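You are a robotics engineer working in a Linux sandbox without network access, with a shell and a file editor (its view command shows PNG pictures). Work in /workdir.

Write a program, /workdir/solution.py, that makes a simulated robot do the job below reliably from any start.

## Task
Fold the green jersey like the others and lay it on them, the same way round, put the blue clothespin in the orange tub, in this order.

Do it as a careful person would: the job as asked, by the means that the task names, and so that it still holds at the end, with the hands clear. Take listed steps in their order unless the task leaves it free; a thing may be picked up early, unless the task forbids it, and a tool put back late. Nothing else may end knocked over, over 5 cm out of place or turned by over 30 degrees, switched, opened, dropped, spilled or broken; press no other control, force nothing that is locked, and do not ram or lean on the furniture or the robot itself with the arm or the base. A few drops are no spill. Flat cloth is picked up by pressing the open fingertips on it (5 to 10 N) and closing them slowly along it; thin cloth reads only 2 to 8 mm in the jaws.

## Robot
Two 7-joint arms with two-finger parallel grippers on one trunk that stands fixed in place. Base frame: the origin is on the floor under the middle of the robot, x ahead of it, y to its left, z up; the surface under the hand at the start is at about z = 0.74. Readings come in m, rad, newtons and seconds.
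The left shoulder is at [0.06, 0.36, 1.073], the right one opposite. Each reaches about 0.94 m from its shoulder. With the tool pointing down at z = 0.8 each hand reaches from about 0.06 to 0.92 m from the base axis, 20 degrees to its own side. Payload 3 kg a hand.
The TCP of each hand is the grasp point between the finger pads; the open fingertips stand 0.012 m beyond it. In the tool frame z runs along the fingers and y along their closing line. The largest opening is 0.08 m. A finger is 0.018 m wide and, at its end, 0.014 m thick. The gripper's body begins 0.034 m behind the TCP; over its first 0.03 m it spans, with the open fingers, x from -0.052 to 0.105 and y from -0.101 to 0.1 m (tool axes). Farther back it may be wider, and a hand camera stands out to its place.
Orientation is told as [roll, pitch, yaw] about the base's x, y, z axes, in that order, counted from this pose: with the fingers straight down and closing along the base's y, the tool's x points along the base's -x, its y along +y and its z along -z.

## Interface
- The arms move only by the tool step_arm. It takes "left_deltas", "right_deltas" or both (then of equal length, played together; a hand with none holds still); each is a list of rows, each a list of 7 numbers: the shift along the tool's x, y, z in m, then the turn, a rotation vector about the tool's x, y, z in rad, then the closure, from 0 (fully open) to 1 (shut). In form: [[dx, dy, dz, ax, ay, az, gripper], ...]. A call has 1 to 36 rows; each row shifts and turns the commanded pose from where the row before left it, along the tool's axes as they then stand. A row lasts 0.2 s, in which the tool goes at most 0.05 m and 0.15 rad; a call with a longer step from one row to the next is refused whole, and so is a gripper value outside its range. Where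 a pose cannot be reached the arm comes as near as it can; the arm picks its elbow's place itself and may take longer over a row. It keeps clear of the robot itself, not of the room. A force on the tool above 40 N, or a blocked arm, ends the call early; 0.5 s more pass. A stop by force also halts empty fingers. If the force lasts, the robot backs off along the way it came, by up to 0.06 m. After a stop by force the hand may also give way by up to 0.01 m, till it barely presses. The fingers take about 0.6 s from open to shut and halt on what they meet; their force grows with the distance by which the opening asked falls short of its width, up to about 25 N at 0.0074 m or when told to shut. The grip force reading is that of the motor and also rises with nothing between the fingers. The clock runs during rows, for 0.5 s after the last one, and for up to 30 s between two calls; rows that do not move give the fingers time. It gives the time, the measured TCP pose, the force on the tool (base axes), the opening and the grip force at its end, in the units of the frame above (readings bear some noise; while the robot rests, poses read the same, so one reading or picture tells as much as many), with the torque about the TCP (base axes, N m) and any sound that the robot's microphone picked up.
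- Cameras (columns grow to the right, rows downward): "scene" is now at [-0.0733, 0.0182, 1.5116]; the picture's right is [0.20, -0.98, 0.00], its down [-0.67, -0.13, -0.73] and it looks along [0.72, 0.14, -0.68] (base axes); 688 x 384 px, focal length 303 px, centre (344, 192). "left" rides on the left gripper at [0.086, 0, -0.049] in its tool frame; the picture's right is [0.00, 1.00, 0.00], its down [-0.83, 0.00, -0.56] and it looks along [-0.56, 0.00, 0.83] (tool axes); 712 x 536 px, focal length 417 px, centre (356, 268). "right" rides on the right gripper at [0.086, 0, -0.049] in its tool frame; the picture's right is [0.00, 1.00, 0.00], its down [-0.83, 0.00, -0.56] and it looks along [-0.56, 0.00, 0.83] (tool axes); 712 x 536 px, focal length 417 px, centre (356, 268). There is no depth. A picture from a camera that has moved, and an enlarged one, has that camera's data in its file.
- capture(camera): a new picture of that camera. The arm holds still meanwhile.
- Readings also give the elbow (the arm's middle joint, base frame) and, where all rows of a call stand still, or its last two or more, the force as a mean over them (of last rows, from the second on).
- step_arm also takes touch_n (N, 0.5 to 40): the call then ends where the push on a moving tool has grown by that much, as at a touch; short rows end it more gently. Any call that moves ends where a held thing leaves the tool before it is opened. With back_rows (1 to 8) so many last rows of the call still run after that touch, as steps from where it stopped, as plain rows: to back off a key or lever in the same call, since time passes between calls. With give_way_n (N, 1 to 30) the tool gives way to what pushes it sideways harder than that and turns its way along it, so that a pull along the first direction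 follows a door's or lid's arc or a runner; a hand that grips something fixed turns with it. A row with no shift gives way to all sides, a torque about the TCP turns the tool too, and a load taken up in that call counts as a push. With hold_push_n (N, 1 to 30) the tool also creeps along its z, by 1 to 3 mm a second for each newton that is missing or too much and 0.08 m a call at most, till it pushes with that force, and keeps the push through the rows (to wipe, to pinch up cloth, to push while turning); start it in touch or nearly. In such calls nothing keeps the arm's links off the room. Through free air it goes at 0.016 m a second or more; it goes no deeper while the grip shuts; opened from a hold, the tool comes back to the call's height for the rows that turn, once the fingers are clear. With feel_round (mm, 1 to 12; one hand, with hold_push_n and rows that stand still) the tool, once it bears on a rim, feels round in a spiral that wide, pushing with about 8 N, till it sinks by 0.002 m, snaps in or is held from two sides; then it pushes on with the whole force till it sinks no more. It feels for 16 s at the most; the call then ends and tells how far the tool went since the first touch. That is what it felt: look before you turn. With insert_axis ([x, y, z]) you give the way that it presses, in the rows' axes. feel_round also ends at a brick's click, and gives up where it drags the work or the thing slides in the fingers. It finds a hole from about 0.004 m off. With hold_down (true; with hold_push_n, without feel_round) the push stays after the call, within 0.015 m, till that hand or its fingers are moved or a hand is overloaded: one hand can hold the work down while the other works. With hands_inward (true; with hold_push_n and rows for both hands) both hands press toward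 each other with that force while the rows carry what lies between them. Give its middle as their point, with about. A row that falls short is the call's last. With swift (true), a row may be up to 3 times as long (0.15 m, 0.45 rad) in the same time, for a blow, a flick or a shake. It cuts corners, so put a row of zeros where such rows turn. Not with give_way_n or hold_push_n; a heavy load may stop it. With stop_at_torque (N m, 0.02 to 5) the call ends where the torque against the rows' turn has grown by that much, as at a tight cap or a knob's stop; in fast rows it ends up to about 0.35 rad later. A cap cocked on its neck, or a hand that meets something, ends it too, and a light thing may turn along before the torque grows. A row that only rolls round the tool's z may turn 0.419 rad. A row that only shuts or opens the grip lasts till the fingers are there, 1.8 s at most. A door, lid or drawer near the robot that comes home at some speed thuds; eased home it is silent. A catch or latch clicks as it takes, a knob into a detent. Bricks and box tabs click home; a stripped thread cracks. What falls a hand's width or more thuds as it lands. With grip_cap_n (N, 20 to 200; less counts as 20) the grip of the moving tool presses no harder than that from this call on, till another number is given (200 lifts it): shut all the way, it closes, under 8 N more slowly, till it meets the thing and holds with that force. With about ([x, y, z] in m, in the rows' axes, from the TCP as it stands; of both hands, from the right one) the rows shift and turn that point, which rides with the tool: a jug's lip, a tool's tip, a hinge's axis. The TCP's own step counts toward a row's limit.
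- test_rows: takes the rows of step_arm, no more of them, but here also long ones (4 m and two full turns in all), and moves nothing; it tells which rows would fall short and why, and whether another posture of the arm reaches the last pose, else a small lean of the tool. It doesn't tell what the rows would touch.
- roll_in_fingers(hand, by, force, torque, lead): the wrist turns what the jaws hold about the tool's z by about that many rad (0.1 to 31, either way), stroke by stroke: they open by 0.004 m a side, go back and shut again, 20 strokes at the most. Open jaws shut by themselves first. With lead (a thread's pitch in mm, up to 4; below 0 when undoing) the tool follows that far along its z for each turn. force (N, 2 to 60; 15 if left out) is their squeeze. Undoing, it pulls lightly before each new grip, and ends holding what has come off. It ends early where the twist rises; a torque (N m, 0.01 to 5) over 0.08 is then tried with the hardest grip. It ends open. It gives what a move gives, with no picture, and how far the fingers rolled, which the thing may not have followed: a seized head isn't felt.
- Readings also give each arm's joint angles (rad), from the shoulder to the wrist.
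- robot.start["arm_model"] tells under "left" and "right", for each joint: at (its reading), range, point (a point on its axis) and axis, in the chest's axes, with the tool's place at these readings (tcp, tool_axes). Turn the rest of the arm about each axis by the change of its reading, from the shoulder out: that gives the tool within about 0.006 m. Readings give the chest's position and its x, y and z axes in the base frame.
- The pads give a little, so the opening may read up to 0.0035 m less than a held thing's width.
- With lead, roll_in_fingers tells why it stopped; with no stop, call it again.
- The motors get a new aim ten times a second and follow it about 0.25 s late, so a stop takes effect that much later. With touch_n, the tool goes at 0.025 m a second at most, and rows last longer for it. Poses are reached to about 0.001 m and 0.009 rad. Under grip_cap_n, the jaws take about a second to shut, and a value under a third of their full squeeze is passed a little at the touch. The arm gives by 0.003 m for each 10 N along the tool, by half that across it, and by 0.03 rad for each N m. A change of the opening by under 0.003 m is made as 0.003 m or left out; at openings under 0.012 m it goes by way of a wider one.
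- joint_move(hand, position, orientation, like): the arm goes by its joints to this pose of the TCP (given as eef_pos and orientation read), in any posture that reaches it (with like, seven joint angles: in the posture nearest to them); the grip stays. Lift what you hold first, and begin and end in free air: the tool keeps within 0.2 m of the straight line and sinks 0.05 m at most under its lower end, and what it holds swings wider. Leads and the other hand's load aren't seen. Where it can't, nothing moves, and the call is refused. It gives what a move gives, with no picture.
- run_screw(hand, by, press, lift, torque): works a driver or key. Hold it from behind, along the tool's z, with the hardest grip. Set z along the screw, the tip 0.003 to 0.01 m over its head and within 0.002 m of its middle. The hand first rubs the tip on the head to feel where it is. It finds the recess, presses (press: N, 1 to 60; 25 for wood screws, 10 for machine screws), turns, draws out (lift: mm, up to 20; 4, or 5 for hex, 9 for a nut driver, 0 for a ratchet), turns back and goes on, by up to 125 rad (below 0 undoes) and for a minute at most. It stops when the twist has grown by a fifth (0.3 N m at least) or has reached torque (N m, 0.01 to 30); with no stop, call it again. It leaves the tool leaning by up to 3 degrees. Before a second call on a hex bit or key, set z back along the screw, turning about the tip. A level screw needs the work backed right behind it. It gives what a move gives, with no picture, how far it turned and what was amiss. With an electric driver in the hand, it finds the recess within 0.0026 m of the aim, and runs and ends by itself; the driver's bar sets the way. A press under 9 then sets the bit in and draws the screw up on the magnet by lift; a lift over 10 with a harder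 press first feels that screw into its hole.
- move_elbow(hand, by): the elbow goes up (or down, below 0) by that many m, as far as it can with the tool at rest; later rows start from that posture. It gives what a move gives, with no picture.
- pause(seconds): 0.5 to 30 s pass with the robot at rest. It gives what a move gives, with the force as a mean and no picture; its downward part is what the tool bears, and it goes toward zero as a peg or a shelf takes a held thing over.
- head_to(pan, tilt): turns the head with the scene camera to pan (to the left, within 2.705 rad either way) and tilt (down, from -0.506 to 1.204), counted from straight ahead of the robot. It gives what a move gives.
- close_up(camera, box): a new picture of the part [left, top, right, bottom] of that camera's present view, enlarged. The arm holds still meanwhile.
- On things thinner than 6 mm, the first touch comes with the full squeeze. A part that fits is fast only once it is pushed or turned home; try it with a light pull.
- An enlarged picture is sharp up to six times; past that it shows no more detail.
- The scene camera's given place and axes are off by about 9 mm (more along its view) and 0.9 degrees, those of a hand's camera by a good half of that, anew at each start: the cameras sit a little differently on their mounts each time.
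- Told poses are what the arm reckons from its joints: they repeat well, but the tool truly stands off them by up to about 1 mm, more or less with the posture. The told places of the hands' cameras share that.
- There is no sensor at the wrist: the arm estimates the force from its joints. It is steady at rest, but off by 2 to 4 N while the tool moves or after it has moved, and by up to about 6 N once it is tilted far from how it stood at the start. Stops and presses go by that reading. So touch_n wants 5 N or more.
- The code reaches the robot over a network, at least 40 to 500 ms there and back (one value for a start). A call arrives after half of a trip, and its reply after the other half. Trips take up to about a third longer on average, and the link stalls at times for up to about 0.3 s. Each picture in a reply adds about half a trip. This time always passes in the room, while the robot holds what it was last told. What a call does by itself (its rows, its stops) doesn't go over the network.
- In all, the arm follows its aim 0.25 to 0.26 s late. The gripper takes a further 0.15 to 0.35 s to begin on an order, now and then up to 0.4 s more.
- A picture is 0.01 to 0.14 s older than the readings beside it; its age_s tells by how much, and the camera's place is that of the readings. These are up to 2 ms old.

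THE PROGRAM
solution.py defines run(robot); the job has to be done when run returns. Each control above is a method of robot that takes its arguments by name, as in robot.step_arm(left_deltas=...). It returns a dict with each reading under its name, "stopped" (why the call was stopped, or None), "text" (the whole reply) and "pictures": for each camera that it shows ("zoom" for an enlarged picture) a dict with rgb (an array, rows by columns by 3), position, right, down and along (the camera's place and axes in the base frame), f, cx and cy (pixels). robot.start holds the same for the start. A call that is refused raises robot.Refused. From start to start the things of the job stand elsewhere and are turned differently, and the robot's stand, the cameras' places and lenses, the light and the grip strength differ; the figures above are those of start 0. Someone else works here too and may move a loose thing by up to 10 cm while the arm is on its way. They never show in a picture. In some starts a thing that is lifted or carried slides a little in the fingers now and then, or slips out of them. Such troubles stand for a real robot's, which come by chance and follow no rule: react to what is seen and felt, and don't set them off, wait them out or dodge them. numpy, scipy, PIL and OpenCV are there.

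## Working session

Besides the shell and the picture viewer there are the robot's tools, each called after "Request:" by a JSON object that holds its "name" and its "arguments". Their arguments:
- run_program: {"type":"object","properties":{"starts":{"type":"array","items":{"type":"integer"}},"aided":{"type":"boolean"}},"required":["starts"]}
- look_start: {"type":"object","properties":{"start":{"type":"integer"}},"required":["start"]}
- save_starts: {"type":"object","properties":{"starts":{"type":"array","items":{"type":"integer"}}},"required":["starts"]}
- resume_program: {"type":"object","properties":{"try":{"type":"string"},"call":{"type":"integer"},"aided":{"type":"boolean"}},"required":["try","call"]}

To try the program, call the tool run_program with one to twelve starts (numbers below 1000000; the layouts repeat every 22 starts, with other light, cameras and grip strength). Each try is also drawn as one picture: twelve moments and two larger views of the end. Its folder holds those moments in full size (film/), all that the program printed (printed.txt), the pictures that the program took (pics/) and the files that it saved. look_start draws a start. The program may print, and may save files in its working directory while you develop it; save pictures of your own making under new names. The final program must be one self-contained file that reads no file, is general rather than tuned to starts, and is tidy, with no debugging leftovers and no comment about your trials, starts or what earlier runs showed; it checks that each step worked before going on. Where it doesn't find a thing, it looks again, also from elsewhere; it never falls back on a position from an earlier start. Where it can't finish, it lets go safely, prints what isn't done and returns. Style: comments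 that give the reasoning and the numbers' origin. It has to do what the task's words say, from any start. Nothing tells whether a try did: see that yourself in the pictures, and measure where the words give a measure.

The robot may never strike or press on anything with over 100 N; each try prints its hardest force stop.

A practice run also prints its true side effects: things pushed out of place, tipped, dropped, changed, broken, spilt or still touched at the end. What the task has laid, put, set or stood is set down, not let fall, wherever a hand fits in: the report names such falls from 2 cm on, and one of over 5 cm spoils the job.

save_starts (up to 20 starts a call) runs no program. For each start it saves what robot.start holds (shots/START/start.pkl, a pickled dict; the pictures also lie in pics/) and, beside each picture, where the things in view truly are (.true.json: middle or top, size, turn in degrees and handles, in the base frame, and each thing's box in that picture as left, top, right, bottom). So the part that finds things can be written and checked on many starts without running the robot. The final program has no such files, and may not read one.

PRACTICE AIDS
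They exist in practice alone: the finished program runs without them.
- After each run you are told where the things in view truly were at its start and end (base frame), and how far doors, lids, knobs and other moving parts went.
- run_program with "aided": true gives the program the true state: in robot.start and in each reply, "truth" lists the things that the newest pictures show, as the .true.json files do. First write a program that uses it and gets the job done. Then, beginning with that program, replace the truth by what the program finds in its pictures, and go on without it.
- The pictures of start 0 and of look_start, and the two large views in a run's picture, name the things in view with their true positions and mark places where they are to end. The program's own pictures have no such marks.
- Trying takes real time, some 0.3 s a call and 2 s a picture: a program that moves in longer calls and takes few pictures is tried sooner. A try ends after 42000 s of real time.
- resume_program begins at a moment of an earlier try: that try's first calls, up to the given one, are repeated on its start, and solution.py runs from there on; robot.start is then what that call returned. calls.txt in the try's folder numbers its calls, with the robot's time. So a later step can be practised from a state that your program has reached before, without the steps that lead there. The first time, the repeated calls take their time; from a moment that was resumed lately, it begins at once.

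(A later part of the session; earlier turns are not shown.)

```bash
cd /workdir; sed -n 1,400p src/b_job.py
```

```text
# ---------------------------------------------------------------------------- the job

# The small things: colour, size, top, and how they are gripped (height of the TCP, opening,
# least reading when held). The tub is taken by a long wall, above the pin that lies in it.
Kind = namedtuple('Kind', 'name colour size top grip_z opening least')
TUB = Kind('the orange tub', 'orange', TUB_SIZE, TUB_TOP, TUB_TOP - 0.002, 0.036, 0.0015)
PIN = Kind('the blue clothespin', 'blue', PIN_SIZE, PIN_TOP, TABLE + 0.016, 0.045, 0.008)

FLAT_LENGTH = COLLAR[1]
GATHERED = 0.025                        # of the bundle's length, by jaws that close from 0.064 m
ACROSS = {'left': -90, 'right': 90}     # jaws close along x, with the cameras on the outside
HANG = np.array([0.66, 0.04, 1.48])     # the jersey, 0.56 m from tip to tip, hangs clear of all


class Job:
    def __init__(self, robot):
        self.robot, self.arms = robot, Arms(robot)
        self.pan = robot.start['head pan, tilt'][0]
        self.scene_error = np.zeros(2)  # of the scene camera, in parts of its focal length
        self.seen = {}                  # kind: where it was seen last
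        self.tub_home = None            # set while the tub stands aside
        self.pile_home = None           # set while the pile is out of its place
        self.heap = self.pile = None

    # ------------------------------------------------------------------------ finding things

    def scene(self, box):
        picture = self.arms.picture('scene', box)
        picture['cx'] += picture['f'] * self.scene_error[0]
        picture['cy'] += picture['f'] * self.scene_error[1]
        return picture

    def overview(self, pan):
        self.robot.head_to(pan=float(pan), tilt=0.62)
        return self.scene([114, 62, 574, 322])

    def views(self):
        """Pictures of the whole table: from the head first, then from either hand."""
        self.arms.rest()
        for turn in (0, 0.4, -0.4):
            yield self.overview(self.pan + turn)
        for hand in HANDS:
            for y in (0.6, 0.2):
                yield self.arms.look(hand, np.array([0.7, y * SIDE[hand]]), ACROSS[hand])
            self.arms.rest([hand])

    def search(self, find, name, first=None):
        """What find makes of the first picture, or else of any other; and that picture."""
        for source in ([first] if first else [], self.views()):
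            for picture in source:
                found = find(picture)
                if found is not None:
                    return found, picture
        raise Setback(f'{name} was not found')

    def finder(self, kind, near, within):
        return lambda picture: find_thing(picture, kind.colour, kind.size, kind.top, near, within,
                                          self.pile)

    def locate_heap(self):
        def find(picture):
            found = outlines(footprint(picture, 'green', TABLE + 0.005, TABLE + 0.025))
            return found[0] if found and area(found[0]) > 0.01 else None
        self.heap = rectangle(self.search(find, 'the green jersey')[0])

    def locate_pile(self):
        """Looks at the pile from close by."""
        for _ in range(3):
            picture = self.arms.look('right', self.pile.origin, 90)
            pile = find_pile(picture)
            if pile is None:
                self.pile = self.search(find_pile, 'the pile')[0]
                continue
            moved, self.pile = distance(pile.origin, self.pile.origin), pile
            if moved < 0.04:
                return
        raise Setback('the pile was not seen clearly')

    def survey(self):
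        self.locate_heap()
        self.pan = np.arctan2(self.heap.origin[1], self.heap.origin[0] + 0.07)
        view = self.overview(self.pan)
        rough, seen_in = self.search(find_pile, 'the pile', view)
        self.pile = rough
        self.locate_pile()
        # The hand camera is the truer one, so the pile serves to set the scene camera right.
        error = (pixel(seen_in, [*rough.origin, PILE_TOP])
                 - pixel(seen_in, [*self.pile.origin, PILE_TOP])) / seen_in['f']
        if seen_in is view and np.linalg.norm(error) < 0.045:
            self.scene_error = error
            view['cx'] += view['f'] * error[0]
            view['cy'] += view['f'] * error[1]
        x, y = self.heap.origin[0], self.pile.origin[1]
        self.front = self.search(lambda picture: table_edge(picture, (x - 0.08, y + 0.15), 0, -1),
                                 "the table's front edge",
                                 self.arms.look('right', np.array([x - 0.15, y]), 90))[0]
        self.ends = [self.search(lambda picture: table_edge(
            picture, self.heap.origin + [0.1, 0.2 * way], 1, way), "the table's end", view)[0]
                     for way in (-1, 1)]
        for kind in (TUB, PIN):
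            self.seen[kind] = self.search(self.finder(kind, self.heap.origin, 0.7), kind.name,
                                          view)[0]
        # The hands reach equally well with the hem at y = -0.24. It moves right, as far as the
        # left hand allows, to leave the tub room on the table; and it keeps clear of the pile.
        self.hem = max(np.clip(self.ends[1] - 0.66, -0.34, -0.24),
                       self.pile.corners()[:, 1].max() + 0.025)
        self.arms.rest(['right'])

    # ------------------------------------------------------------------------ tub and pin

    @staticmethod
    def grip_on(kind, thing, hand):
        """Where and in which posture this hand grips the thing; None where it is too far."""
        spot = thing.origin
        if kind is TUB:
            walls = thing.world([[side * (TUB_SIZE[1] - TUB_WALL) / 2, 0] for side in (-1, 1)])
            spot = walls[np.argmin(distance(walls, SHOULDER[hand][:2]))]
        at = np.r_[spot, kind.grip_z]
        pose = reaching(hand, at, wrap(thing.yaw, bearing(hand, at), 180))
        if np.hypot(*pose[1:]) > 10:
            pose = gripping(hand, at, thing.yaw, 45) if kind is PIN else None
        return None if pose is None else (at, pose)

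    def hand_for(self, thing):
        return min(HANDS, key=lambda hand: distance(thing.origin, SHOULDER[hand][:2]))

    def inspect(self, kind, hand):
        """Looks at the thing from just above, till it lies where it was thought to lie."""
        for _ in range(4):
            guess = self.seen[kind]
            yaw = wrap(guess.yaw, bearing(hand, guess.origin), 180)
            picture = self.arms.look(hand, guess.origin, yaw, 0.2 if kind is TUB else 0.16)
            thing = self.finder(kind, guess.origin, 0.15)(picture)
            self.seen[kind] = thing or self.search(self.finder(kind, guess.origin, 0.4),
                                                   kind.name)[0]
            if thing and distance(thing.origin, guess.origin) < 0.02:
                return picture
        raise Setback(f'{kind.name} was not seen clearly')

    def take(self, kind, hand):
        """Grips the thing gently; gives the place of the grip."""
        for _ in range(3):
            self.inspect(kind, hand)
            grip = self.grip_on(kind, self.seen[kind], hand)
            if grip is None:
                raise Setback(f'{kind.name} is out of reach')
            at, pose = grip
            self.arms.move({hand: [To(at + [0, 0, 0.04], pose, kind.opening)]}, grip_cap_n=20)
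            if not self.arms.move({hand: [To(at, rows=4)]}, touch_n=10):
                self.arms.move({hand: [To(gap=0)]})
                if self.arms.gap(hand) > kind.least:
                    return at
            self.arms.release([hand], kind.opening)
        raise Setback(f'{kind.name} could not be gripped')

    def carry(self, kind, hand, goal):
        """Takes the thing and sets it down with its middle at the goal. It is carried just clear
        of the table, or of what lies in the way, so that a slip does no harm."""
        for _ in range(3):
            at = self.take(kind, hand)
            thing = self.seen[kind]
            way = polyline([thing.origin, goal])
            others = [(self.heap, HEAP_TOP), (self.pile, PILE_TOP + 0.03)]
            others += [(seen, other.top) for other, seen in self.seen.items() if other is not kind]
            lift = 0.006 + max([0] + [top - TABLE + 0.01 for other, top in others if other and
                                      other.clearance(way).min() < kind.size[0] / 2 + 0.025])
            end = at + [*(goal - thing.origin), 0]
            try:
                self.arms.move({hand: [To(at + [0, 0, lift], rows=2),
                                       To(end + [0, 0, lift], rows=2 + len(way) // 8),
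                                       To(end + [0, 0, 0.006]), To(end, rows=2)]})
            except Setback:
                self.seen[kind] = Frame(thing.origin + (self.arms.at(hand) - at)[:2], thing.yaw,
                                        thing.size)
                self.let_go()
                continue
            self.arms.release([hand], kind.opening)
            self.seen[kind] = Frame(goal, thing.yaw, thing.size)
            self.inspect(kind, hand)
            if distance(self.seen[kind].origin, goal) < 0.02:
                return
        raise Setback(f'{kind.name} could not be moved')

    def parking(self, kind):
        """A hand and a near place for a thing that is off the folding ground and off the way to
        the pile; None if it lies clear already."""
        thing = self.seen[kind]
        reach = np.ptp(thing.corners(), axis=0) / 2
        way = cKDTree(polyline([(self.front + 0.2, self.hem), self.pile.origin]))

        def room(spots):
            beside = np.maximum(self.hem - 0.1 - spots[:, 1], spots[:, 1] - self.hem - FLAT_LENGTH - 0.04)
            return np.min([beside, way.query(spots)[0] - 0.18, self.heap.clearance(spots) - 0.1],
                          axis=0) - reach[1]

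        if room(thing.origin[None])[0] > 0.03:
            return None
        spots = np.mgrid[self.front + reach[0] + 0.025:0.86:0.02,
                         self.ends[0] + 0.045:self.ends[1] - 0.045:0.005].reshape(2, -1).T
        free = room(spots) > 0
        for other, seen in self.seen.items():
            if other is not kind:       # with room for the open fingers beside either
                free &= seen.clearance(spots) > kind.size[0] / 2 + 0.04
        cost = distance(spots, thing.origin) - 3 * np.minimum(room(spots), 0.06)
        if kind is TUB:                 # at the front, to leave the pin a place behind it
            cost += 2 * spots[:, 0]
        for spot in spots[free][np.argsort(cost[free])]:
            for hand in sorted(HANDS, key=lambda hand: distance(spot, SHOULDER[hand][:2])):
                grip = distance(spot, SHOULDER[hand][:2]) < 0.78 and self.grip_on(kind, thing, hand)
                if grip and in_reach(hand, grip[0] + [*(spot - thing.origin), 0], grip[1]):
                    return hand, spot
        raise Setback(f'there is no room to put {kind.name} aside')

    def clear_table(self):
        """The jersey needs more room than there is between the pile and the tub."""
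        for kind in (TUB, PIN):
            plan = self.parking(kind)
            if plan:
                self.inspect(kind, plan[0])
                plan = self.parking(kind)
            if plan:
                if kind is TUB:
                    self.tub_home = plan[0], self.seen[TUB].origin
                self.carry(kind, *plan)
        self.arms.rest()
        for hand in HANDS:      # cloth wants the full grip again
            self.arms.move({hand: [To(self.arms.at(hand) + [0, 0, 0.005])]}, grip_cap_n=200)

    def return_tub(self):
        if self.tub_home:
            self.carry(TUB, *self.tub_home)
            self.tub_home = None

    def pin_into_tub(self):
        hand = self.hand_for(Frame((self.seen[TUB].origin + self.seen[PIN].origin) / 2, 0))
        for _ in range(3):
            # The pin goes lengthwise into the half of the tub that the other pin leaves free.
            picture = self.inspect(TUB, hand)
            tub = self.seen[TUB]
            if self.pin_is_in(picture):
                return
            yellow = tub.local(places(footprint(picture, 'yellow', PIN_TOP)))
            yellow = yellow[np.all(abs(yellow) < np.array(TUB_SIZE[::-1]) / 2 - TUB_WALL, axis=1)]
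            spot = tub.world([-0.011 * np.sign(yellow[:, 0].mean()) if len(yellow) else 0, 0])
            at = self.take(PIN, hand)
            pose = posture(wrap(tub.yaw, bearing(hand, spot), 180))
            over, floor = TUB_TOP + 0.035, PIN.grip_z + 0.004
            try:
                self.arms.move({hand: [To([*at[:2], over], rows=2), To([*spot, over], pose, rows=6),
                                       To([*spot, TUB_TOP + 0.022], rows=2)]})
                self.arms.move({hand: [To([*spot, floor], rows=8)]}, touch_n=5)
                if self.arms.at(hand)[2] > floor + 0.016:
                    raise Setback('the pin came down on the rim')
                self.arms.release([hand], self.arms.gap(hand) + 0.008)
            except Setback:
                if self.arms.holds(hand):
                    self.arms.move({hand: [To([*spot, over]), To([*at[:2], over]), To(at, rows=4)]})
                self.let_go()
        if not self.pin_is_in(self.inspect(TUB, hand)):
            raise Setback('the clothespin did not go into the tub')

    def pin_is_in(self, picture):
        blue = self.seen[TUB].local(places(footprint(picture, 'blue', PIN_TOP)))
        inside = np.all(abs(blue) < np.array(TUB_SIZE[::-1]) / 2 - TUB_WALL / 2, axis=1)
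        return inside.sum() * CELL ** 2 > 0.3 * np.prod(PIN_SIZE)

    def let_go(self):
        """Lowers what the hands still hold till it touches, opens them, and lifts them."""
        high, low = {}, {}
        for hand in filter(self.arms.holds, HANDS):
            x, y, z = self.arms.at(hand)
            x = max(x, self.front + 0.05)
            pose = reaching(hand, [x, y, TABLE], self.arms.pose(hand)[0])
            high[hand] = [To([x, y, z + 0.01]), To([x, y, min(z + 0.01, 0.86)], pose)]
            low[hand] = [To([x, y, TABLE + 0.016])]
        if high:
            with suppress(Setback, self.robot.Refused):
                self.arms.move(high)
                self.arms.move(low, touch_n=6)
        for hand in HANDS:
            with suppress(Setback, self.robot.Refused):
                self.arms.release([hand], 0.045)

    # ------------------------------------------------------------------------ unfolding

    def cloth(self, pictures, z=TABLE + 0.005):
        """The jersey's outline and print. Of two pictures, each serves for its own end."""
        mask = footprint(pictures[0], 'green', z)
        if len(pictures) == 2:
            middle = (pictures[0]['position'][1] + pictures[1]['position'][1]) / 2
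            column = int((MAP_CORNER[1] - middle) / CELL)
            mask[:, column:] = footprint(pictures[1], 'green', z)[:, column:]
        found = outlines(mask)
        if not found or area(found[0]) < 0.01:
            raise Setback('the jersey is not where it should be')
        return found[0], lettering(mask, found[0])

    def from_above(self, x, y, apart=0.24, z=TABLE + 0.005):
        ways = {}
        for hand in HANDS:
            at = [x, y + apart * SIDE[hand], 1.05]
            ways[hand] = [To(at, reaching(hand, at, ACROSS[hand]), OPEN)]
        self.arms.move(ways)
        return self.cloth([self.arms.picture(hand) for hand in HANDS], z)

    def take_tip(self):
        """The left hand pinches the jersey's leftmost tip. Where that is too far for it, the
        right hand draws the tip nearer first."""
        tip = self.heap.origin + [0, np.ptp(self.heap.corners()[:, 1]) / 2]
        hand = None
        for _ in range(6):
            last, hand = hand, 'left' if distance(tip, SHOULDER['left'][:2]) < 0.84 else 'right'
            if last not in (None, hand):
                self.arms.rest([last])
            yaw = -70 if hand == 'left' else -90
            outline = self.cloth([self.arms.look(hand, tip - [0, 0.02], yaw, 0.24)])[0]
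            outline = outline[outline[:, 0] > self.front + 0.03]
            guess, tip = tip, outline[outline[:, 1] > outline[:, 1].max() - 0.003].mean(axis=0)
            if distance(tip, guess) > 0.04:
                continue
            inward = angle(outline[distance(outline, tip) < 0.05].mean(axis=0) - tip)
            spot = tip + 0.017 * heading(inward)
            pose = gripping(hand, [*spot, TABLE + 0.011], inward, 75)
            self.arms.pinch({hand: (spot, pose)}, spot + heading(inward), 0.045, 0.001)
            if hand == 'left':
                return spot
            tip = np.array([min(spot[0], 0.7), spot[1] + 0.2])
            self.arms.move({hand: [To([*spot, 0.78]), To([*tip, 0.79], rows=6), To([*tip, 0.76])]})
            self.arms.release([hand])
        raise Setback('no tip of the jersey could be taken')

    def lowest_corner(self):
        """The lowest point of the hanging jersey, and how broad that corner looks to the right
        hand. This hand's camera tells its height and its x; the scene camera tells its y."""
        side = self.arms.picture('right')
        column, row = pixel(self.arms.picture('scene'), [*HANG[:2], 1.0])
        behind = self.scene([int(column) - 70, int(row) - 40, int(column) + 70, int(row) + 70])

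        def lowest(picture, axis, level):
            mask = cv2.morphologyEx(np.uint8(coloured(picture, 'green')), cv2.MORPH_OPEN,
                                    np.ones((3, 3)))
            points = sight(picture, np.argwhere(mask)[:, ::-1], axis, level)
            points = points[distance(points[:, :2], HANG[:2]) < 0.15]
            require(len(points) > 300, 'the jersey does not hang from the hand')
            z = np.sort(points[:, 2])[10]
            tip = points[points[:, 2] < z + 0.02, :2]
            return np.r_[tip.mean(axis=0), z], np.ptp(tip[:, 0])

        y = lowest(behind, 0, lowest(side, 1, HANG[1])[0][0])[0][1]
        return lowest(side, 1, y)

    def take_diagonal(self):
        """Hangs the jersey by a tip and takes the corner that hangs lowest with the right hand.
        Gives the length of cloth between the hands."""
        spot = self.take_tip()
        self.robot.head_to(pan=0.0, tilt=0.6)
        level = posture(90, 75)
        self.arms.move({
            'left': [To([*spot, 0.85]), To([0.66, (spot[1] + HANG[1]) / 2, 1.1], posture(-75, 10, -40)),
                     To(HANG, posture(-82, 50, -40))],
            'right': [To(), To([0.58, -0.40, 1.14], posture(35, 15, 90)),
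                      To([0.66, -0.26, 1.04], level, 0.065)]})
        # Jaws that close within the cloth's plane roll its front against its back, which leaves
        # pleats. Seen square on, the lowest 0.02 m of a right-angled corner are 0.04 m broad.
        tip, breadth = self.lowest_corner()
        if breadth > 0.045:
            self.arms.move({'left': [To(pose=posture(-118, 50, -40), rows=8), To(rows=4)]})
            tip = self.lowest_corner()[0]
        along = tool_axes(level)[:, 2]
        for _ in range(3):
            require(tip[2] > 0.88, 'the jersey hangs too low')
            # The pads close 0.02 m above the very tip, with the cloth well between them.
            self.arms.move({'right': [To(tip + [0, 0, 0.02] - 0.092 * along, rows=3)]})
            at = self.lowest_corner()[0] + [0, 0, 0.02] + 0.008 * along
            require(at[2] > 0.9, 'the jersey hangs too low')
            self.arms.move({'right': [To(at, rows=3), To(gap=0)]})
            if self.arms.holds('right'):
                return distance(self.arms.at('left'), self.arms.at('right'))
            self.arms.move({'right': [To(gap=0.065), To(at - 0.14 * along, rows=3)]})
            tip = self.lowest_corner()[0]
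        raise Setback('the hanging corner could not be caught')

    def sweep(self, ys, yaws, path):
        """Both hands, each at its own y, follow one path of (x, z, rows)."""
        ways = {hand: [] for hand in HANDS}
        for x, z, rows in path:
            for hand in HANDS:
                pose = reaching(hand, [x, ys[hand], z], yaws[hand])
                at = [x, ys[hand], max(z, TABLE + 0.012 + body_depth(pose))]
                ways[hand].append(To(at, pose, rows=rows))
        return ways

    def lay_away(self, ys, yaws, far):
        """Lowers the hanging jersey in front of the table and draws it over the front edge, which
        smooths it; the side that faced the robot comes to lie on top."""
        near = self.front - 0.05
        self.arms.move(self.sweep(ys, yaws, [(near, 1.0, 4), (near + 0.09, 0.88, 4),
                                             (far - 0.1, 0.80, 6), (far, 0.768, 4)]))
```

```bash
cd /workdir; sed -n 400,760p src/b_job.py; cat src/f_two.py
```

```text
                                             (far - 0.1, 0.80, 6), (far, 0.768, 4)]))
        self.arms.release(HANDS)

    def spread(self):
        """From any heap to the jersey lying flat, held up by a shoulder and the hem corner below."""
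        length = self.take_diagonal()
        if length < 0.46:       # from a cuff to the far hem corner is over 0.5 m
            raise Setback('the jersey was not taken by a tip')
        # Held by a cuff and the far hem corner, the jersey hangs doubled along that diagonal.
        # Laid toward the robot it shows its collar and the other shoulder.
        middle = np.clip(-0.04, self.hem + 0.235, self.hem + 0.27)
        ys = {hand: middle + SIDE[hand] * (length - 0.025) / 2 for hand in HANDS}
        slack = {hand: ys[hand] - 0.03 * SIDE[hand] for hand in HANDS}
        ways = self.sweep(slack, ACROSS, [(0.72, 1.14, 1)])
        near = 0.46 + 0.4 * (self.front - 0.51)
        rest = self.sweep(ys, ACROSS, [(0.72, 1.14, 2), (near + 0.36, 1.07, 4),
                                       (near + 0.16, 0.86, 7), (near, 0.80, 5)])
        self.arms.move(ways)
        self.arms.move(rest)
        self.arms.move({'left': [To([self.front + 0.01, ys['left'] - 0.015, 0.79], rows=3),
                                 To(gap=0.03), To([self.front + 0.01, ys['left'], 0.86], rows=2),
                                 To([0.69, middle + 0.24, 1.05], posture(-90), OPEN)]})
        outline = self.cloth([self.arms.picture('left')])[0]
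        guesses = []
        for yaw in (20, 45, 70):
            turn = Frame((0, 0), yaw)
            cuff = outline[np.argmax(outline @ turn.world((0.9, 0.44)))]
            guesses.append(Frame(cuff - turn.world(CUFF_TOP), yaw))
        shape = polyline([CUFF_LOW, CUFF_TOP, SEAM, COLLAR, NECK, mirrored(COLLAR)])
        jersey, share = match(shape, outline, guesses, self.front)
        corner = self.arms.at('right')[:2]
        require(share > 0.75 and distance(jersey.world(HEM_CORNER), corner) < 0.15,
                'the shoulder was not found')
        shoulder = outline[np.argmin(distance(outline, jersey.world(SHOULDER_HOLD)))]
        spot = shoulder - 0.018 * heading(jersey.yaw)
        pose = gripping('left', [*spot, TABLE + 0.011], jersey.yaw, 90)
        if pose is None:
            raise Setback('the shoulder is out of reach')
        pose[0] = wrap(pose[0], -130, 180)      # with the camera away from the other hand
        self.arms.pinch({'left': (spot, pose)}, jersey.origin)
        # The hand turns along with the jersey, so that the cloth is not twisted in its hold.
        self.hold_up({'left': np.clip(pose[0] + 90 - jersey.yaw, -125, -90), 'right': 90}, spot)

    def hold_up(self, yaws, spot):
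        ys = {'left': self.hem + 0.40, 'right': self.hem + 0.015}
        ways = self.sweep(ys, yaws, [(self.front - 0.04, 1.2, 6), (self.front - 0.04, 1.2, 2)])
        ways['left'][0] = ways['left'][0]._replace(at=np.add(ways['left'][0].at, [0, -0.04, 0]))
        over = [0.62, ys['left'] - 0.085, 1.0]
        self.arms.move({
            'left': [To([*spot, 0.83], rows=2), To(over, reaching('left', over, yaws['left']))]
                    + ways['left'],
            'right': [To(), To([0.58, ys['right'] - 0.01, 1.0], posture(90))] + ways['right']})
        self.lay_away(ys, yaws, max(0.845, self.front + 0.31))

    def flat_jersey(self):
        """The frame of the jersey (origin in the middle of the hem) lying flat, print up."""
        for _ in range(3):
            outline, white = self.from_above(0.69, self.hem + 0.235)
            shape = polyline([SEAM, COLLAR, NECK] + [mirrored(p) for p in
                             (COLLAR, SEAM, CUFF_TOP, CUFF_LOW, ARMPIT, HEM_CORNER)]
                             + [HEM_CORNER, ARMPIT])
            guess = Frame((outline[:, 0].max() - 0.18, outline[:, 1].min()), 90)
            jersey, share = match(shape, outline, [guess], self.front)
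            if share < 0.6:
                break
            uv = jersey.local(outline)
            if share > 0.72 and len(white) > 500:
                return jersey, uv
            # Print down, or not smooth: turn it over by its near side.
            u = max(crossings(uv, 1, 0.03)[0] + 0.02, self.front + 0.036 - jersey.origin[0])
            self.turn_over(jersey, uv, {'left': max(u, -0.155), 'right': u},
                           max(0.845, self.front + 0.31))
        raise Setback('the jersey did not come to lie flat')

    # ------------------------------------------------------------------------ folding

    def turn_over(self, jersey, uv, u, far):
        """Pinches both ends of a lengthwise line, lifts, and lays the jersey down turned over. The
        strip on the near side of that line hangs down behind and ends folded on top."""
        low, high = crossings(uv, 0, u['right'])[0], crossings(uv, 0, u['left'])[1]
        require(high - low > 0.35, 'the jersey does not lie spread out')
        spots = {'left': jersey.world((u['left'], high - 0.022)),
                 'right': jersey.world((u['right'], low + 0.021))}
        spots = self.arms.pinch({hand: (spots[hand], posture(ACROSS[hand] + jersey.yaw - 90))
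                                 for hand in HANDS}, jersey.world((u['right'], 0.24)))
        ys = {'right': self.hem + 0.02, 'left': self.hem + 0.02 + distance(*spots.values())}
        ways = self.sweep(ys, ACROSS, [(self.front - 0.01, 1.0, 5), (self.front - 0.04, 1.16, 4)])
        self.arms.move({hand: [To([*(spots[hand] - [0.02, 0]), 0.83], rows=3)] + ways[hand]
                        for hand in HANDS})
        self.lay_away(ys, ACROSS, far)

    def fold_far_side(self):
        jersey, uv = self.flat_jersey()
        # The near side lies smoothest, so the flap is measured from there. At the sloping
        # shoulder the crease settles 0.008 m outside the hold.
        hem = crossings(uv, 1, 0.03)[0] + HEM_CORNER[0] - self.width / 2
        u = {'left': 0.008 - self.width / 2, 'right': np.clip(hem, -0.125, -0.075)}
        self.turn_over(jersey, uv, u, max(0.86, self.front + 0.32))

    def folded_length(self, outline, sides):
        """A frame along one or both long edges of a lengthwise fold, with its origin on the hem;
        and the outline in that frame."""
        rough = Frame((outline[:, 0].mean(), outline[:, 1].min()), 90)
        slope, offset = np.mean([edge_line(rough.local(outline), side, 0.05, 0.41)
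                                 for side in sides], axis=0)
        frame = Frame(rough.world((offset, 0)), 90 - np.degrees(slope))
        uv = frame.local(outline)
        left, right = crossings(uv, 1, 0.08)
        hem = np.median([crossings(uv, 0, u)[0] for u in np.linspace(left, right, 13)[2:-2]])
        frame.origin = frame.world((0, hem))
        return frame, frame.local(outline)

    def fold_near_side(self):
        crease, uv = self.folded_length(self.from_above(0.69, self.hem + 0.235)[0], [1])
        flaws = [collar_offset(uv, -self.width / 2), uv[:, 1].max() - FLAT_LENGTH,
                 crossings(uv, 1, 0.04)[0] + self.width / 2 + HEM_CORNER[0]]
        require(np.abs(flaws).max() < 0.03, 'the first side fold is crooked')
        corner = uv[np.argmin(uv.sum(axis=1))]
        u = max(uv[:, 0].min() + 0.022, self.front + 0.028 - crease.world((0, 0.33))[0])
        sleeve = np.array([u, np.mean(crossings(uv[uv[:, 1] > 0.2], 0, u))])
        holds = {'left': sleeve, 'right': corner + [0.014, 0.018]}
        spots = {hand: (crease.world(holds[hand]), posture(ACROSS[hand] + crease.yaw - 90))
                 for hand in HANDS}
        spots = self.arms.pinch(spots, crease.world((0, 0.3)))
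        # Closing from 0.04 m, the jaws gather half of that from the jersey's side.
        holds = {hand: crease.local(spots[hand]) + [0.02, 0] for hand in HANDS}
        # The jersey is drawn toward the robot first, so that both hands can reach its far side;
        # and to the right, if the pile allows it and the right hand would not reach the collar.
        x = self.front + 0.012 + self.width
        beside = polyline(self.pile.corners()[[0, 1, 2, 3, 0]])
        free = np.max(beside[beside[:, 0] < x + 0.03, 1], initial=-1) + 0.025
        drawn = Frame((x, min(crease.origin[1], max(free, -0.15))), 90)
        ways = {}
        for hand, (u, v) in holds.items():
            radius = -self.width - u
            way = [To([*crease.world((u - 0.03, v)), 0.77], rows=2),
                   To([*drawn.world((u, v)), 0.772], posture(ACROSS[hand]), rows=6)]
            for turn in np.radians([40, 75, 105, 135]):
                place = drawn.world((-self.width - radius * np.cos(turn), v))
                way.append(To([*place, 0.757 + max(0.025, 0.8 * radius * np.sin(turn))], rows=2))
            # The bend takes up a little cloth, and the sleeve ends on top of the other one.
            short, z = (0.004, 0.772) if hand == 'left' else (0.008, 0.765)
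            ways[hand] = way + [To([*drawn.world((radius - self.width - short, v)), z], rows=2)]
        self.arms.move(ways)
        cuff = self.arms.at('left')[:2]
        self.arms.release(HANDS, onward=(0.035, 0))
        self.arms.wipe('left', cuff - [0.055, 0], cuff + [0.05, 0], TABLE + 0.029, opening=0.01)

    def strip(self):
        """The frame of the jersey folded lengthwise, and its outline in that frame."""
        outline = self.from_above(self.front + 0.13, self.hem + 0.235, z=TABLE + 0.008)[0]
        strip, uv = self.folded_length(outline, [-1, 1])
        flaws = [np.ptp(crossings(uv, 1, v)) - self.width for v in (0.03, 0.24, 0.42)]
        flaws += [collar_offset(uv, 0), uv[:, 1].max() - FLAT_LENGTH]
        require(np.abs(flaws).max() < 0.03, 'the second side fold is crooked')
        return strip, uv

    def take_shoulders(self, strip, uv):
        """Pinches both corners of the collar end. The hands are close together here: the right
        one comes in low from the robot's side and always stays under the left arm."""
        near, far = crossings(uv, 1, 0.41)
        spots = {hand: strip.world((u, crossings(uv, 0, u)[1] - 0.018))
                 for hand, u in (('left', far - 0.019), ('right', near + 0.019))}
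        for toward in strip.yaw - 90 + np.arange(15, 50, 5):
            poses = {'left': posture(strip.yaw - 270), 'right': posture(toward + 180, 36, toward)}
            if in_reach('right', [*spots['right'], TABLE + 0.012], poses['right']):
                break
        x, y = spots['right']
        self.arms.move({'left': [To([*spots['left'], 0.98], poses['left'], 0.04)],
                        'right': [To([x, -0.15, 0.93], posture(175), 0.04)]})
        self.arms.move({'right': [To([x - 0.01, y - 0.15, 0.80], posture(180, 30, -10)),
                                  To([x, y, 0.782], poses['right'])]})
        spots = self.arms.pinch({hand: (spots[hand], poses[hand]) for hand in HANDS},
                                strip.world((0, 0.3)), thick=0.001, above=0.025)
        return {hand: strip.local(spots[hand]) for hand in HANDS}, poses

    def fold_in_half(self):
        strip, uv = self.strip()
        holds, poses = self.take_shoulders(strip, uv)
        held, length = np.mean([v for _, v in holds.values()]), uv[:, 1].max()

        def through(path, aside=0.0):
            ways = {hand: [] for hand in HANDS}
            for v, z, rows in path:
                for hand, (u, own) in holds.items():
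                    at = [*strip.world((u + aside, v + own - held)), z]
                    pose = posture(strip.yaw + 90, 36 + 6 * (z > 0.9), -10)
                    if hand == 'left':
                        pose = reaching(hand, at, poses[hand][0])
                    elif v > held - 0.05:
                        pose = poses[hand]
                    ways[hand].append(To(at, pose, rows=rows))
            self.arms.move(ways)

        # Lifting the collar end by 0.2 m draws the hem 0.1 m after it. It is drawn on till the
        # left hand can reach it, at y = -0.10.
        pull = max(0.0, -0.10 - strip.origin[1] - 0.10)
        hem = 0.10 + pull
        through([(held - 0.005, 0.80, 3), (held, 0.95, 6), (held + pull, 0.95, 1 + int(pull / 0.025)),
                 (hem + length / 2, 0.935, 5), (hem + 0.15, 0.905, 4)])
        aside, hem = self.hem_under_hands(strip, hem)
        aside -= np.mean([u for u, _ in holds.values()])
        end = hem + length - held + 0.012
        through([(end + 0.05, 0.85, 4), (end + 0.012, 0.80, 3), (end, 0.775, 3)], aside)
        self.arms.release(HANDS, onward=-0.035 * heading(strip.yaw))
        x, y = strip.world((aside, hem + length / 4))
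        self.arms.move({'right': [To(self.arms.at('right') - [0.03, 0.1, 0], posture(175, 22, -40)),
                                  To([x - 0.03, y - 0.3, 1.0], posture(150))],
                        'left': [To(), To([self.arms.at('left')[0], y + 0.05, 0.98])]})
        self.arms.rest(['left'])
        return Frame((x, y), strip.yaw - 180)

    def hem_under_hands(self, strip, expected):
        """The middle of the hem, which wanders sideways as it is drawn along."""
        mask = footprint(self.arms.picture('right'), 'green', TABLE + 0.006)
        uv = strip.local(places(mask))
        uv = uv[(abs(uv[:, 0]) < 0.15) & (abs(uv[:, 1] - expected) < 0.08)]
        require(len(uv) > 200, 'the hem is not under the hands')
        hem = np.median([crossings(uv, 0, u)[0] for u in np.linspace(-0.06, 0.05, 11)])
        edges = np.median([crossings(uv, 1, hem + v) for v in (0.015, 0.025, 0.035)], axis=0)
        return edges.mean(), hem

    # ------------------------------------------------------------------------ onto the pile

    def folded(self, guess, z):
        """The rectangle of the folded jersey, with v toward its collar; and its outline."""
        outline = self.cloth([self.arms.look('right', guess.origin, 90)], z)[0]
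        bundle = squared(outline, guess.yaw)
        require(abs(bundle.size - self.pile.size).max() < 0.03,
                'the jersey is not folded to the size of the others')
        return bundle, bundle.local(outline)

    def drag_pile(self, goal):
        """Slides the pile under the open fingertips. They grip it better than the table does,
        so with 8 N it follows them, turns included, and nothing on it shifts."""
        pile, turn = self.pile, wrap(goal.yaw - self.pile.yaw)
        far = max(pile, goal, key=lambda end: distance(end.origin, SHOULDER['right'][:2]))
        toward = bearing('right', far.origin)
        beyond = distance(far.origin, SHOULDER['right'][:2]) - 0.77
        spot = far.origin - np.clip(beyond, 0, 0.06) * heading(toward)
        tilt = np.hypot(*reaching('right', [*spot, PILE_TOP], toward)[1:])
        way = []
        for part in np.linspace(0, 1, 4 + int(distance(pile.origin, goal.origin) / 0.02)):
            frame = Frame(pile.origin + part * (goal.origin - pile.origin), pile.yaw + part * turn)
            way.append((frame.world(far.local(spot)),
                        posture(wrap(frame.yaw - far.yaw) + toward, tilt)))
        xy, pose = way[0]
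        self.arms.move({'right': [To([*xy, PILE_TOP + 0.1], pose, OPEN),
                                  To([*xy, PILE_TOP + 0.05], rows=2)]})
        require(self.arms.move({'right': [To([*xy, PILE_TOP], rows=10)]}, touch_n=6),
                'the pile is not under the hand')
        z = self.arms.at('right')[2]
        self.arms.move({'right': [To(rows=3)] + [To([*xy, z], pose) for xy, pose in way[1:]]},
                       hold_push_n=8)
        self.arms.release(['right'], OPEN)
        self.pile = Frame(goal.origin, goal.yaw, pile.size)

    def fetch_pile(self, bundle):
        """Brings the pile next to the bundle, and turns its collar end toward the left hand."""
        goal = Frame((self.front + 0.10, min(-0.29, bundle.corners()[:, 1].min() - 0.19)), 25)
        self.locate_pile()
        for _ in range(3):
            before = self.pile
            self.pile_home = self.pile_home or before
            self.drag_pile(goal)
            self.locate_pile()
            if distance(self.pile.origin, goal.origin) < 0.02 and abs(self.pile.yaw - goal.yaw) < 10:
                return
        raise Setback('the pile could not be drawn near')

    def return_pile(self):
        if self.pile_home:
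            self.drag_pile(self.pile_home)
            self.pile_home = None

    def take_bundle(self, bundle, uv):
        """Scoops up both corners of the collar end; held there, no flap can fall open. The outer
        fingers come down beyond the hem, or it would stay behind."""
        holds = {}
        for hand in HANDS:
            u = -SIDE[hand] * (bundle.size[0] / 2 - 0.024)
            holds[hand] = bundle.world((u, crossings(uv, 0, u)[1] - 0.027))
        leaning = [posture(bundle.yaw - 90, tilt, bundle.yaw + 90) for tilt in range(0, 37, 3)]
        poses = {'right': posture(bundle.yaw + 90, 30),
                 'left': next((pose for pose in leaning if
                               in_reach('left', [*holds['left'], TABLE], pose)), leaning[-1])}
        x, y = holds['right']
        self.arms.move({'left': [To([*holds['left'], 0.98], poses['left'], 0.064)],
                        'right': [To([x, y - 0.25, 0.93], posture(0), 0.064)]})
        self.arms.move({'right': [To([x - 0.01, y - 0.1, 0.87], poses['right']), To([x, y, 0.82])]})
        holds = self.arms.pinch({hand: (holds[hand], poses[hand]) for hand in HANDS},
                                bundle.origin, 0.064, 0.005, 0.002, 0.05)
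        return {hand: bundle.local(holds[hand]) for hand in HANDS}

    def lay_on_pile(self, bundle, uv):
        """Lifts the bundle till it hangs, swings it round, and lays it down crease first."""
        holds, pile = self.take_bundle(bundle, uv), self.pile
        held = np.mean([v for _, v in holds.values()])
        hang = bundle.size[1] / 2 + held - GATHERED

        def through(path):
            ways = {hand: [] for hand in HANDS}
            for frame, back, z, rows in path:
                for hand in HANDS:
                    xy = frame.world(holds[hand] - [0, back])
                    pose = posture(frame.yaw + 90, 30 if frame is bundle else 15)
                    if hand == 'left':      # with reach to spare for wiping out the tab
                        pose = reaching(hand, [*xy + 0.05 * frame.axes[1], z], frame.yaw - 90)
                    ways[hand].append(To([*xy, z], pose, rows=rows))
            self.arms.move(ways)

        top = PILE_TOP + hang + 0.035
        path = [(bundle, 0.005, 0.80, 3), (bundle, 0.06, 0.91, 4), (bundle, 0.10, top, 4)]
        start, end = bundle.world((0, held - 0.10)), pile.world((0, -bundle.size[1] / 2))
        for part in (0.25, 0.5, 0.75, 1):
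            frame = Frame(start + part * (end - start), bundle.yaw + part * wrap(pile.yaw - bundle.yaw))
            path.append((frame, held, top, 4))
        through(path)
        self.hanging()
        through([(pile, GATHERED + back, PILE_TOP + height, rows) for back, height, rows in
                 [(hang, hang + 0.015, 3), (hang - 0.025, hang - 0.015, 3), (0.09, 0.115, 4),
                  (0.04, 0.075, 3), (0.012, 0.045, 3), (0.0, 0.03, 2)]])
        self.arms.release(HANDS, 0.04, 0.05 * pile.axes[1])
        self.arms.rest(['left'])
        self.hanging()
        self.arms.wipe('right', pile.world((0, 0.005)), pile.world((0, pile.size[1] / 2 + 0.012)),
                       PILE_TOP + 0.039, posture(pile.yaw), OPEN)

    def hanging(self):
        pass

    def check_on_pile(self):
        laid = self.folded(self.pile, PILE_TOP + 0.012)[0]
        require(abs(self.pile.local(laid.origin)).max() < 0.025, 'the folded jersey lies askew')

    def fold_and_lay(self):
        self.width = self.pile.size[0] + 0.004
        self.spread()
        self.fold_far_side()
        self.fold_near_side()
        bundle, uv = self.folded(self.fold_in_half(), TABLE + 0.010)
        self.fetch_pile(bundle)
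        self.lay_on_pile(bundle, uv)
        self.check_on_pile()
        self.heap = None


def run(robot):
    job = Job(robot)
    steps = [('find the things', job.survey), ('make room', job.clear_table),
             ('fold the jersey and lay it on the pile', job.fold_and_lay),
             ('put the pile back', job.return_pile),
             ('put the tub back', job.return_tub), ('put the clothespin in the tub', job.pin_into_tub)]
    for number, (name, step) in enumerate(steps):
        try:
            step()
        except (Setback, robot.Refused) as trouble:
            print(f'Not done: {"; ".join(name for name, _ in steps[number:])} ({trouble}).')
            job.let_go()
            break
    job.arms.rest()

# ---- two-hand lay experiment
if 'log' not in globals(): log = print
def snap(self, xy=None):
    xy = (self.arms.at('right')[:2] + self.arms.at('left')[:2]) / 2 if xy is None else xy
    self.robot.head_to(pan=float(np.arctan2(xy[1], xy[0] + 0.07)), tilt=0.68)
    self.arms.picture('scene', [214, 102, 474, 272])
def truth(self, tag):
    log('PILE', tag, [(k[7:11], t['centre'], t['yaw'] + 90) for k, t in getattr(self.robot, 'truth', {}).items() if 'folded' in k])
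def drag(self, goal, top=PILE_TOP, push=8):
    pile = self.pile
    turn = wrap(goal.yaw - pile.yaw)
    yaw = wrap(pile.yaw, bearing('right', pile.origin), 90)
    self.arms.move({'right': [To([*pile.origin, top + 0.06], posture(yaw), OPEN), To([*pile.origin, top + 0.02], rows=2)]})
    self.arms.move({'right': [To([*pile.origin, PILE_TOP + 0.005], rows=6)]}, touch_n=6)
    z = self.arms.at('right')[2]
    self.arms.move({'right': [To(rows=3), To([*goal.origin, z], posture(yaw + turn), rows=4 + int(distance(goal.origin, pile.origin) / 0.02))]}, hold_push_n=push)
    self.arms.release(['right'], OPEN)
    self.pile = Frame(goal.origin, goal.yaw, pile.size)
def lay(self, bundle):
    pile = self.pile
    half = bundle.size / 2
    uv = bundle.local(self.outline)
    holds = {}
    for hand in HANDS:
        u = -SIDE[hand] * (half[0] - 0.024)
        holds[hand] = np.array([u, crossings(uv, 0, u)[1] - 0.028])
    log('holds', holds)
    spots = {hand: bundle.world(holds[hand]) for hand in HANDS}
    poses = {'left': gripping('left', [*spots['left'], 0.755], bundle.yaw, 30), 'right': posture(bundle.yaw + 90, 30)}
    poses['left'] = reaching('left', [*spots['left'], 0.755], bundle.yaw - 90)
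    x, y = spots['right']
    self.arms.move({'left': [To([*spots['left'], 0.98], poses['left'], 0.064)],
                    'right': [To([x, y - 0.25, 0.93], posture(0), 0.064)]})
    self.arms.move({'right': [To([x - 0.01, y - 0.1, 0.87], poses['right']), To([x, y, 0.82])]})
    spots = self.arms.pinch({hand: (spots[hand], poses[hand]) for hand in HANDS}, bundle.origin, 0.064, 0.005, 0.002, 0.05)
    holds = {hand: bundle.local(spots[hand]) for hand in HANDS}
    hang = half[1] + holds['left'][1]
    def through(path):
        ways = {hand: [] for hand in HANDS}
        for frame, v, z, rows in path:
            for hand in HANDS:
                at = [*frame.world(holds[hand] - [0, v]), z]
                pose = posture(frame.yaw + 90, 30 if frame is bundle else 15) if hand == 'right' else reaching(hand, at, frame.yaw - 90)
                ways[hand].append(To(at, pose, rows=rows))
        self.arms.move(ways)
    top = PILE_TOP + hang + 0.02
    a, b = bundle.world((0, holds['left'][1] - 0.10)), pile.world((0, -half[1]))
    through([(bundle, 0.005, 0.80, 3), (bundle, 0.03, 0.86, 3)])
    path = [(bundle, 0.06, 0.91, 2), (bundle, 0.10, top, 4)]
    for part in (0.25, 0.5, 0.75, 1):
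        yaw = bundle.yaw + part * wrap(pile.yaw - bundle.yaw)
        path.append((Frame(a + part * (b - a) - holds['left'][1] * heading(yaw), yaw), 0, top, 4))
    through(path)
    snap(self)
    for part in ([(hang, hang, 2), (hang - 0.035, hang - 0.03, 3), (0.10, 0.12, 4)], [(0.045, 0.075, 3), (0.012, 0.045, 3), (0, 0.03, 2)]):
        through([(pile, v, PILE_TOP + h, rows) for v, h, rows in part])
    snap(self)
    self.arms.release(HANDS, 0.04, 0.05 * pile.axes[1])
    self.arms.rest(['left'])
def endgame(robot):
    job = Job(robot); job.front = 0.51
    job.pile = Frame((0.757, -0.489), -16, np.array([0.202, 0.227]))
    job.outline = job.cloth([job.arms.picture('right')], TABLE + 0.008)[0]; bundle = squared(job.outline, -90)
    job.locate_pile(); home = job.pile; truth(job, 'start')
    drag(job, Frame((0.62, -0.29), 10)); job.locate_pile(); truth(job, 'near')
    lay(job, bundle)
    for again in range(2):
        laid = job.check_on_pile(); snap(job, job.pile.origin); truth(job, 'laid')
        log('LAID', job.pile.local(laid.origin), wrap(laid.yaw - job.pile.yaw), laid.size, job.pile.size)
        break
    job.arms.rest()
_run = endgame
```

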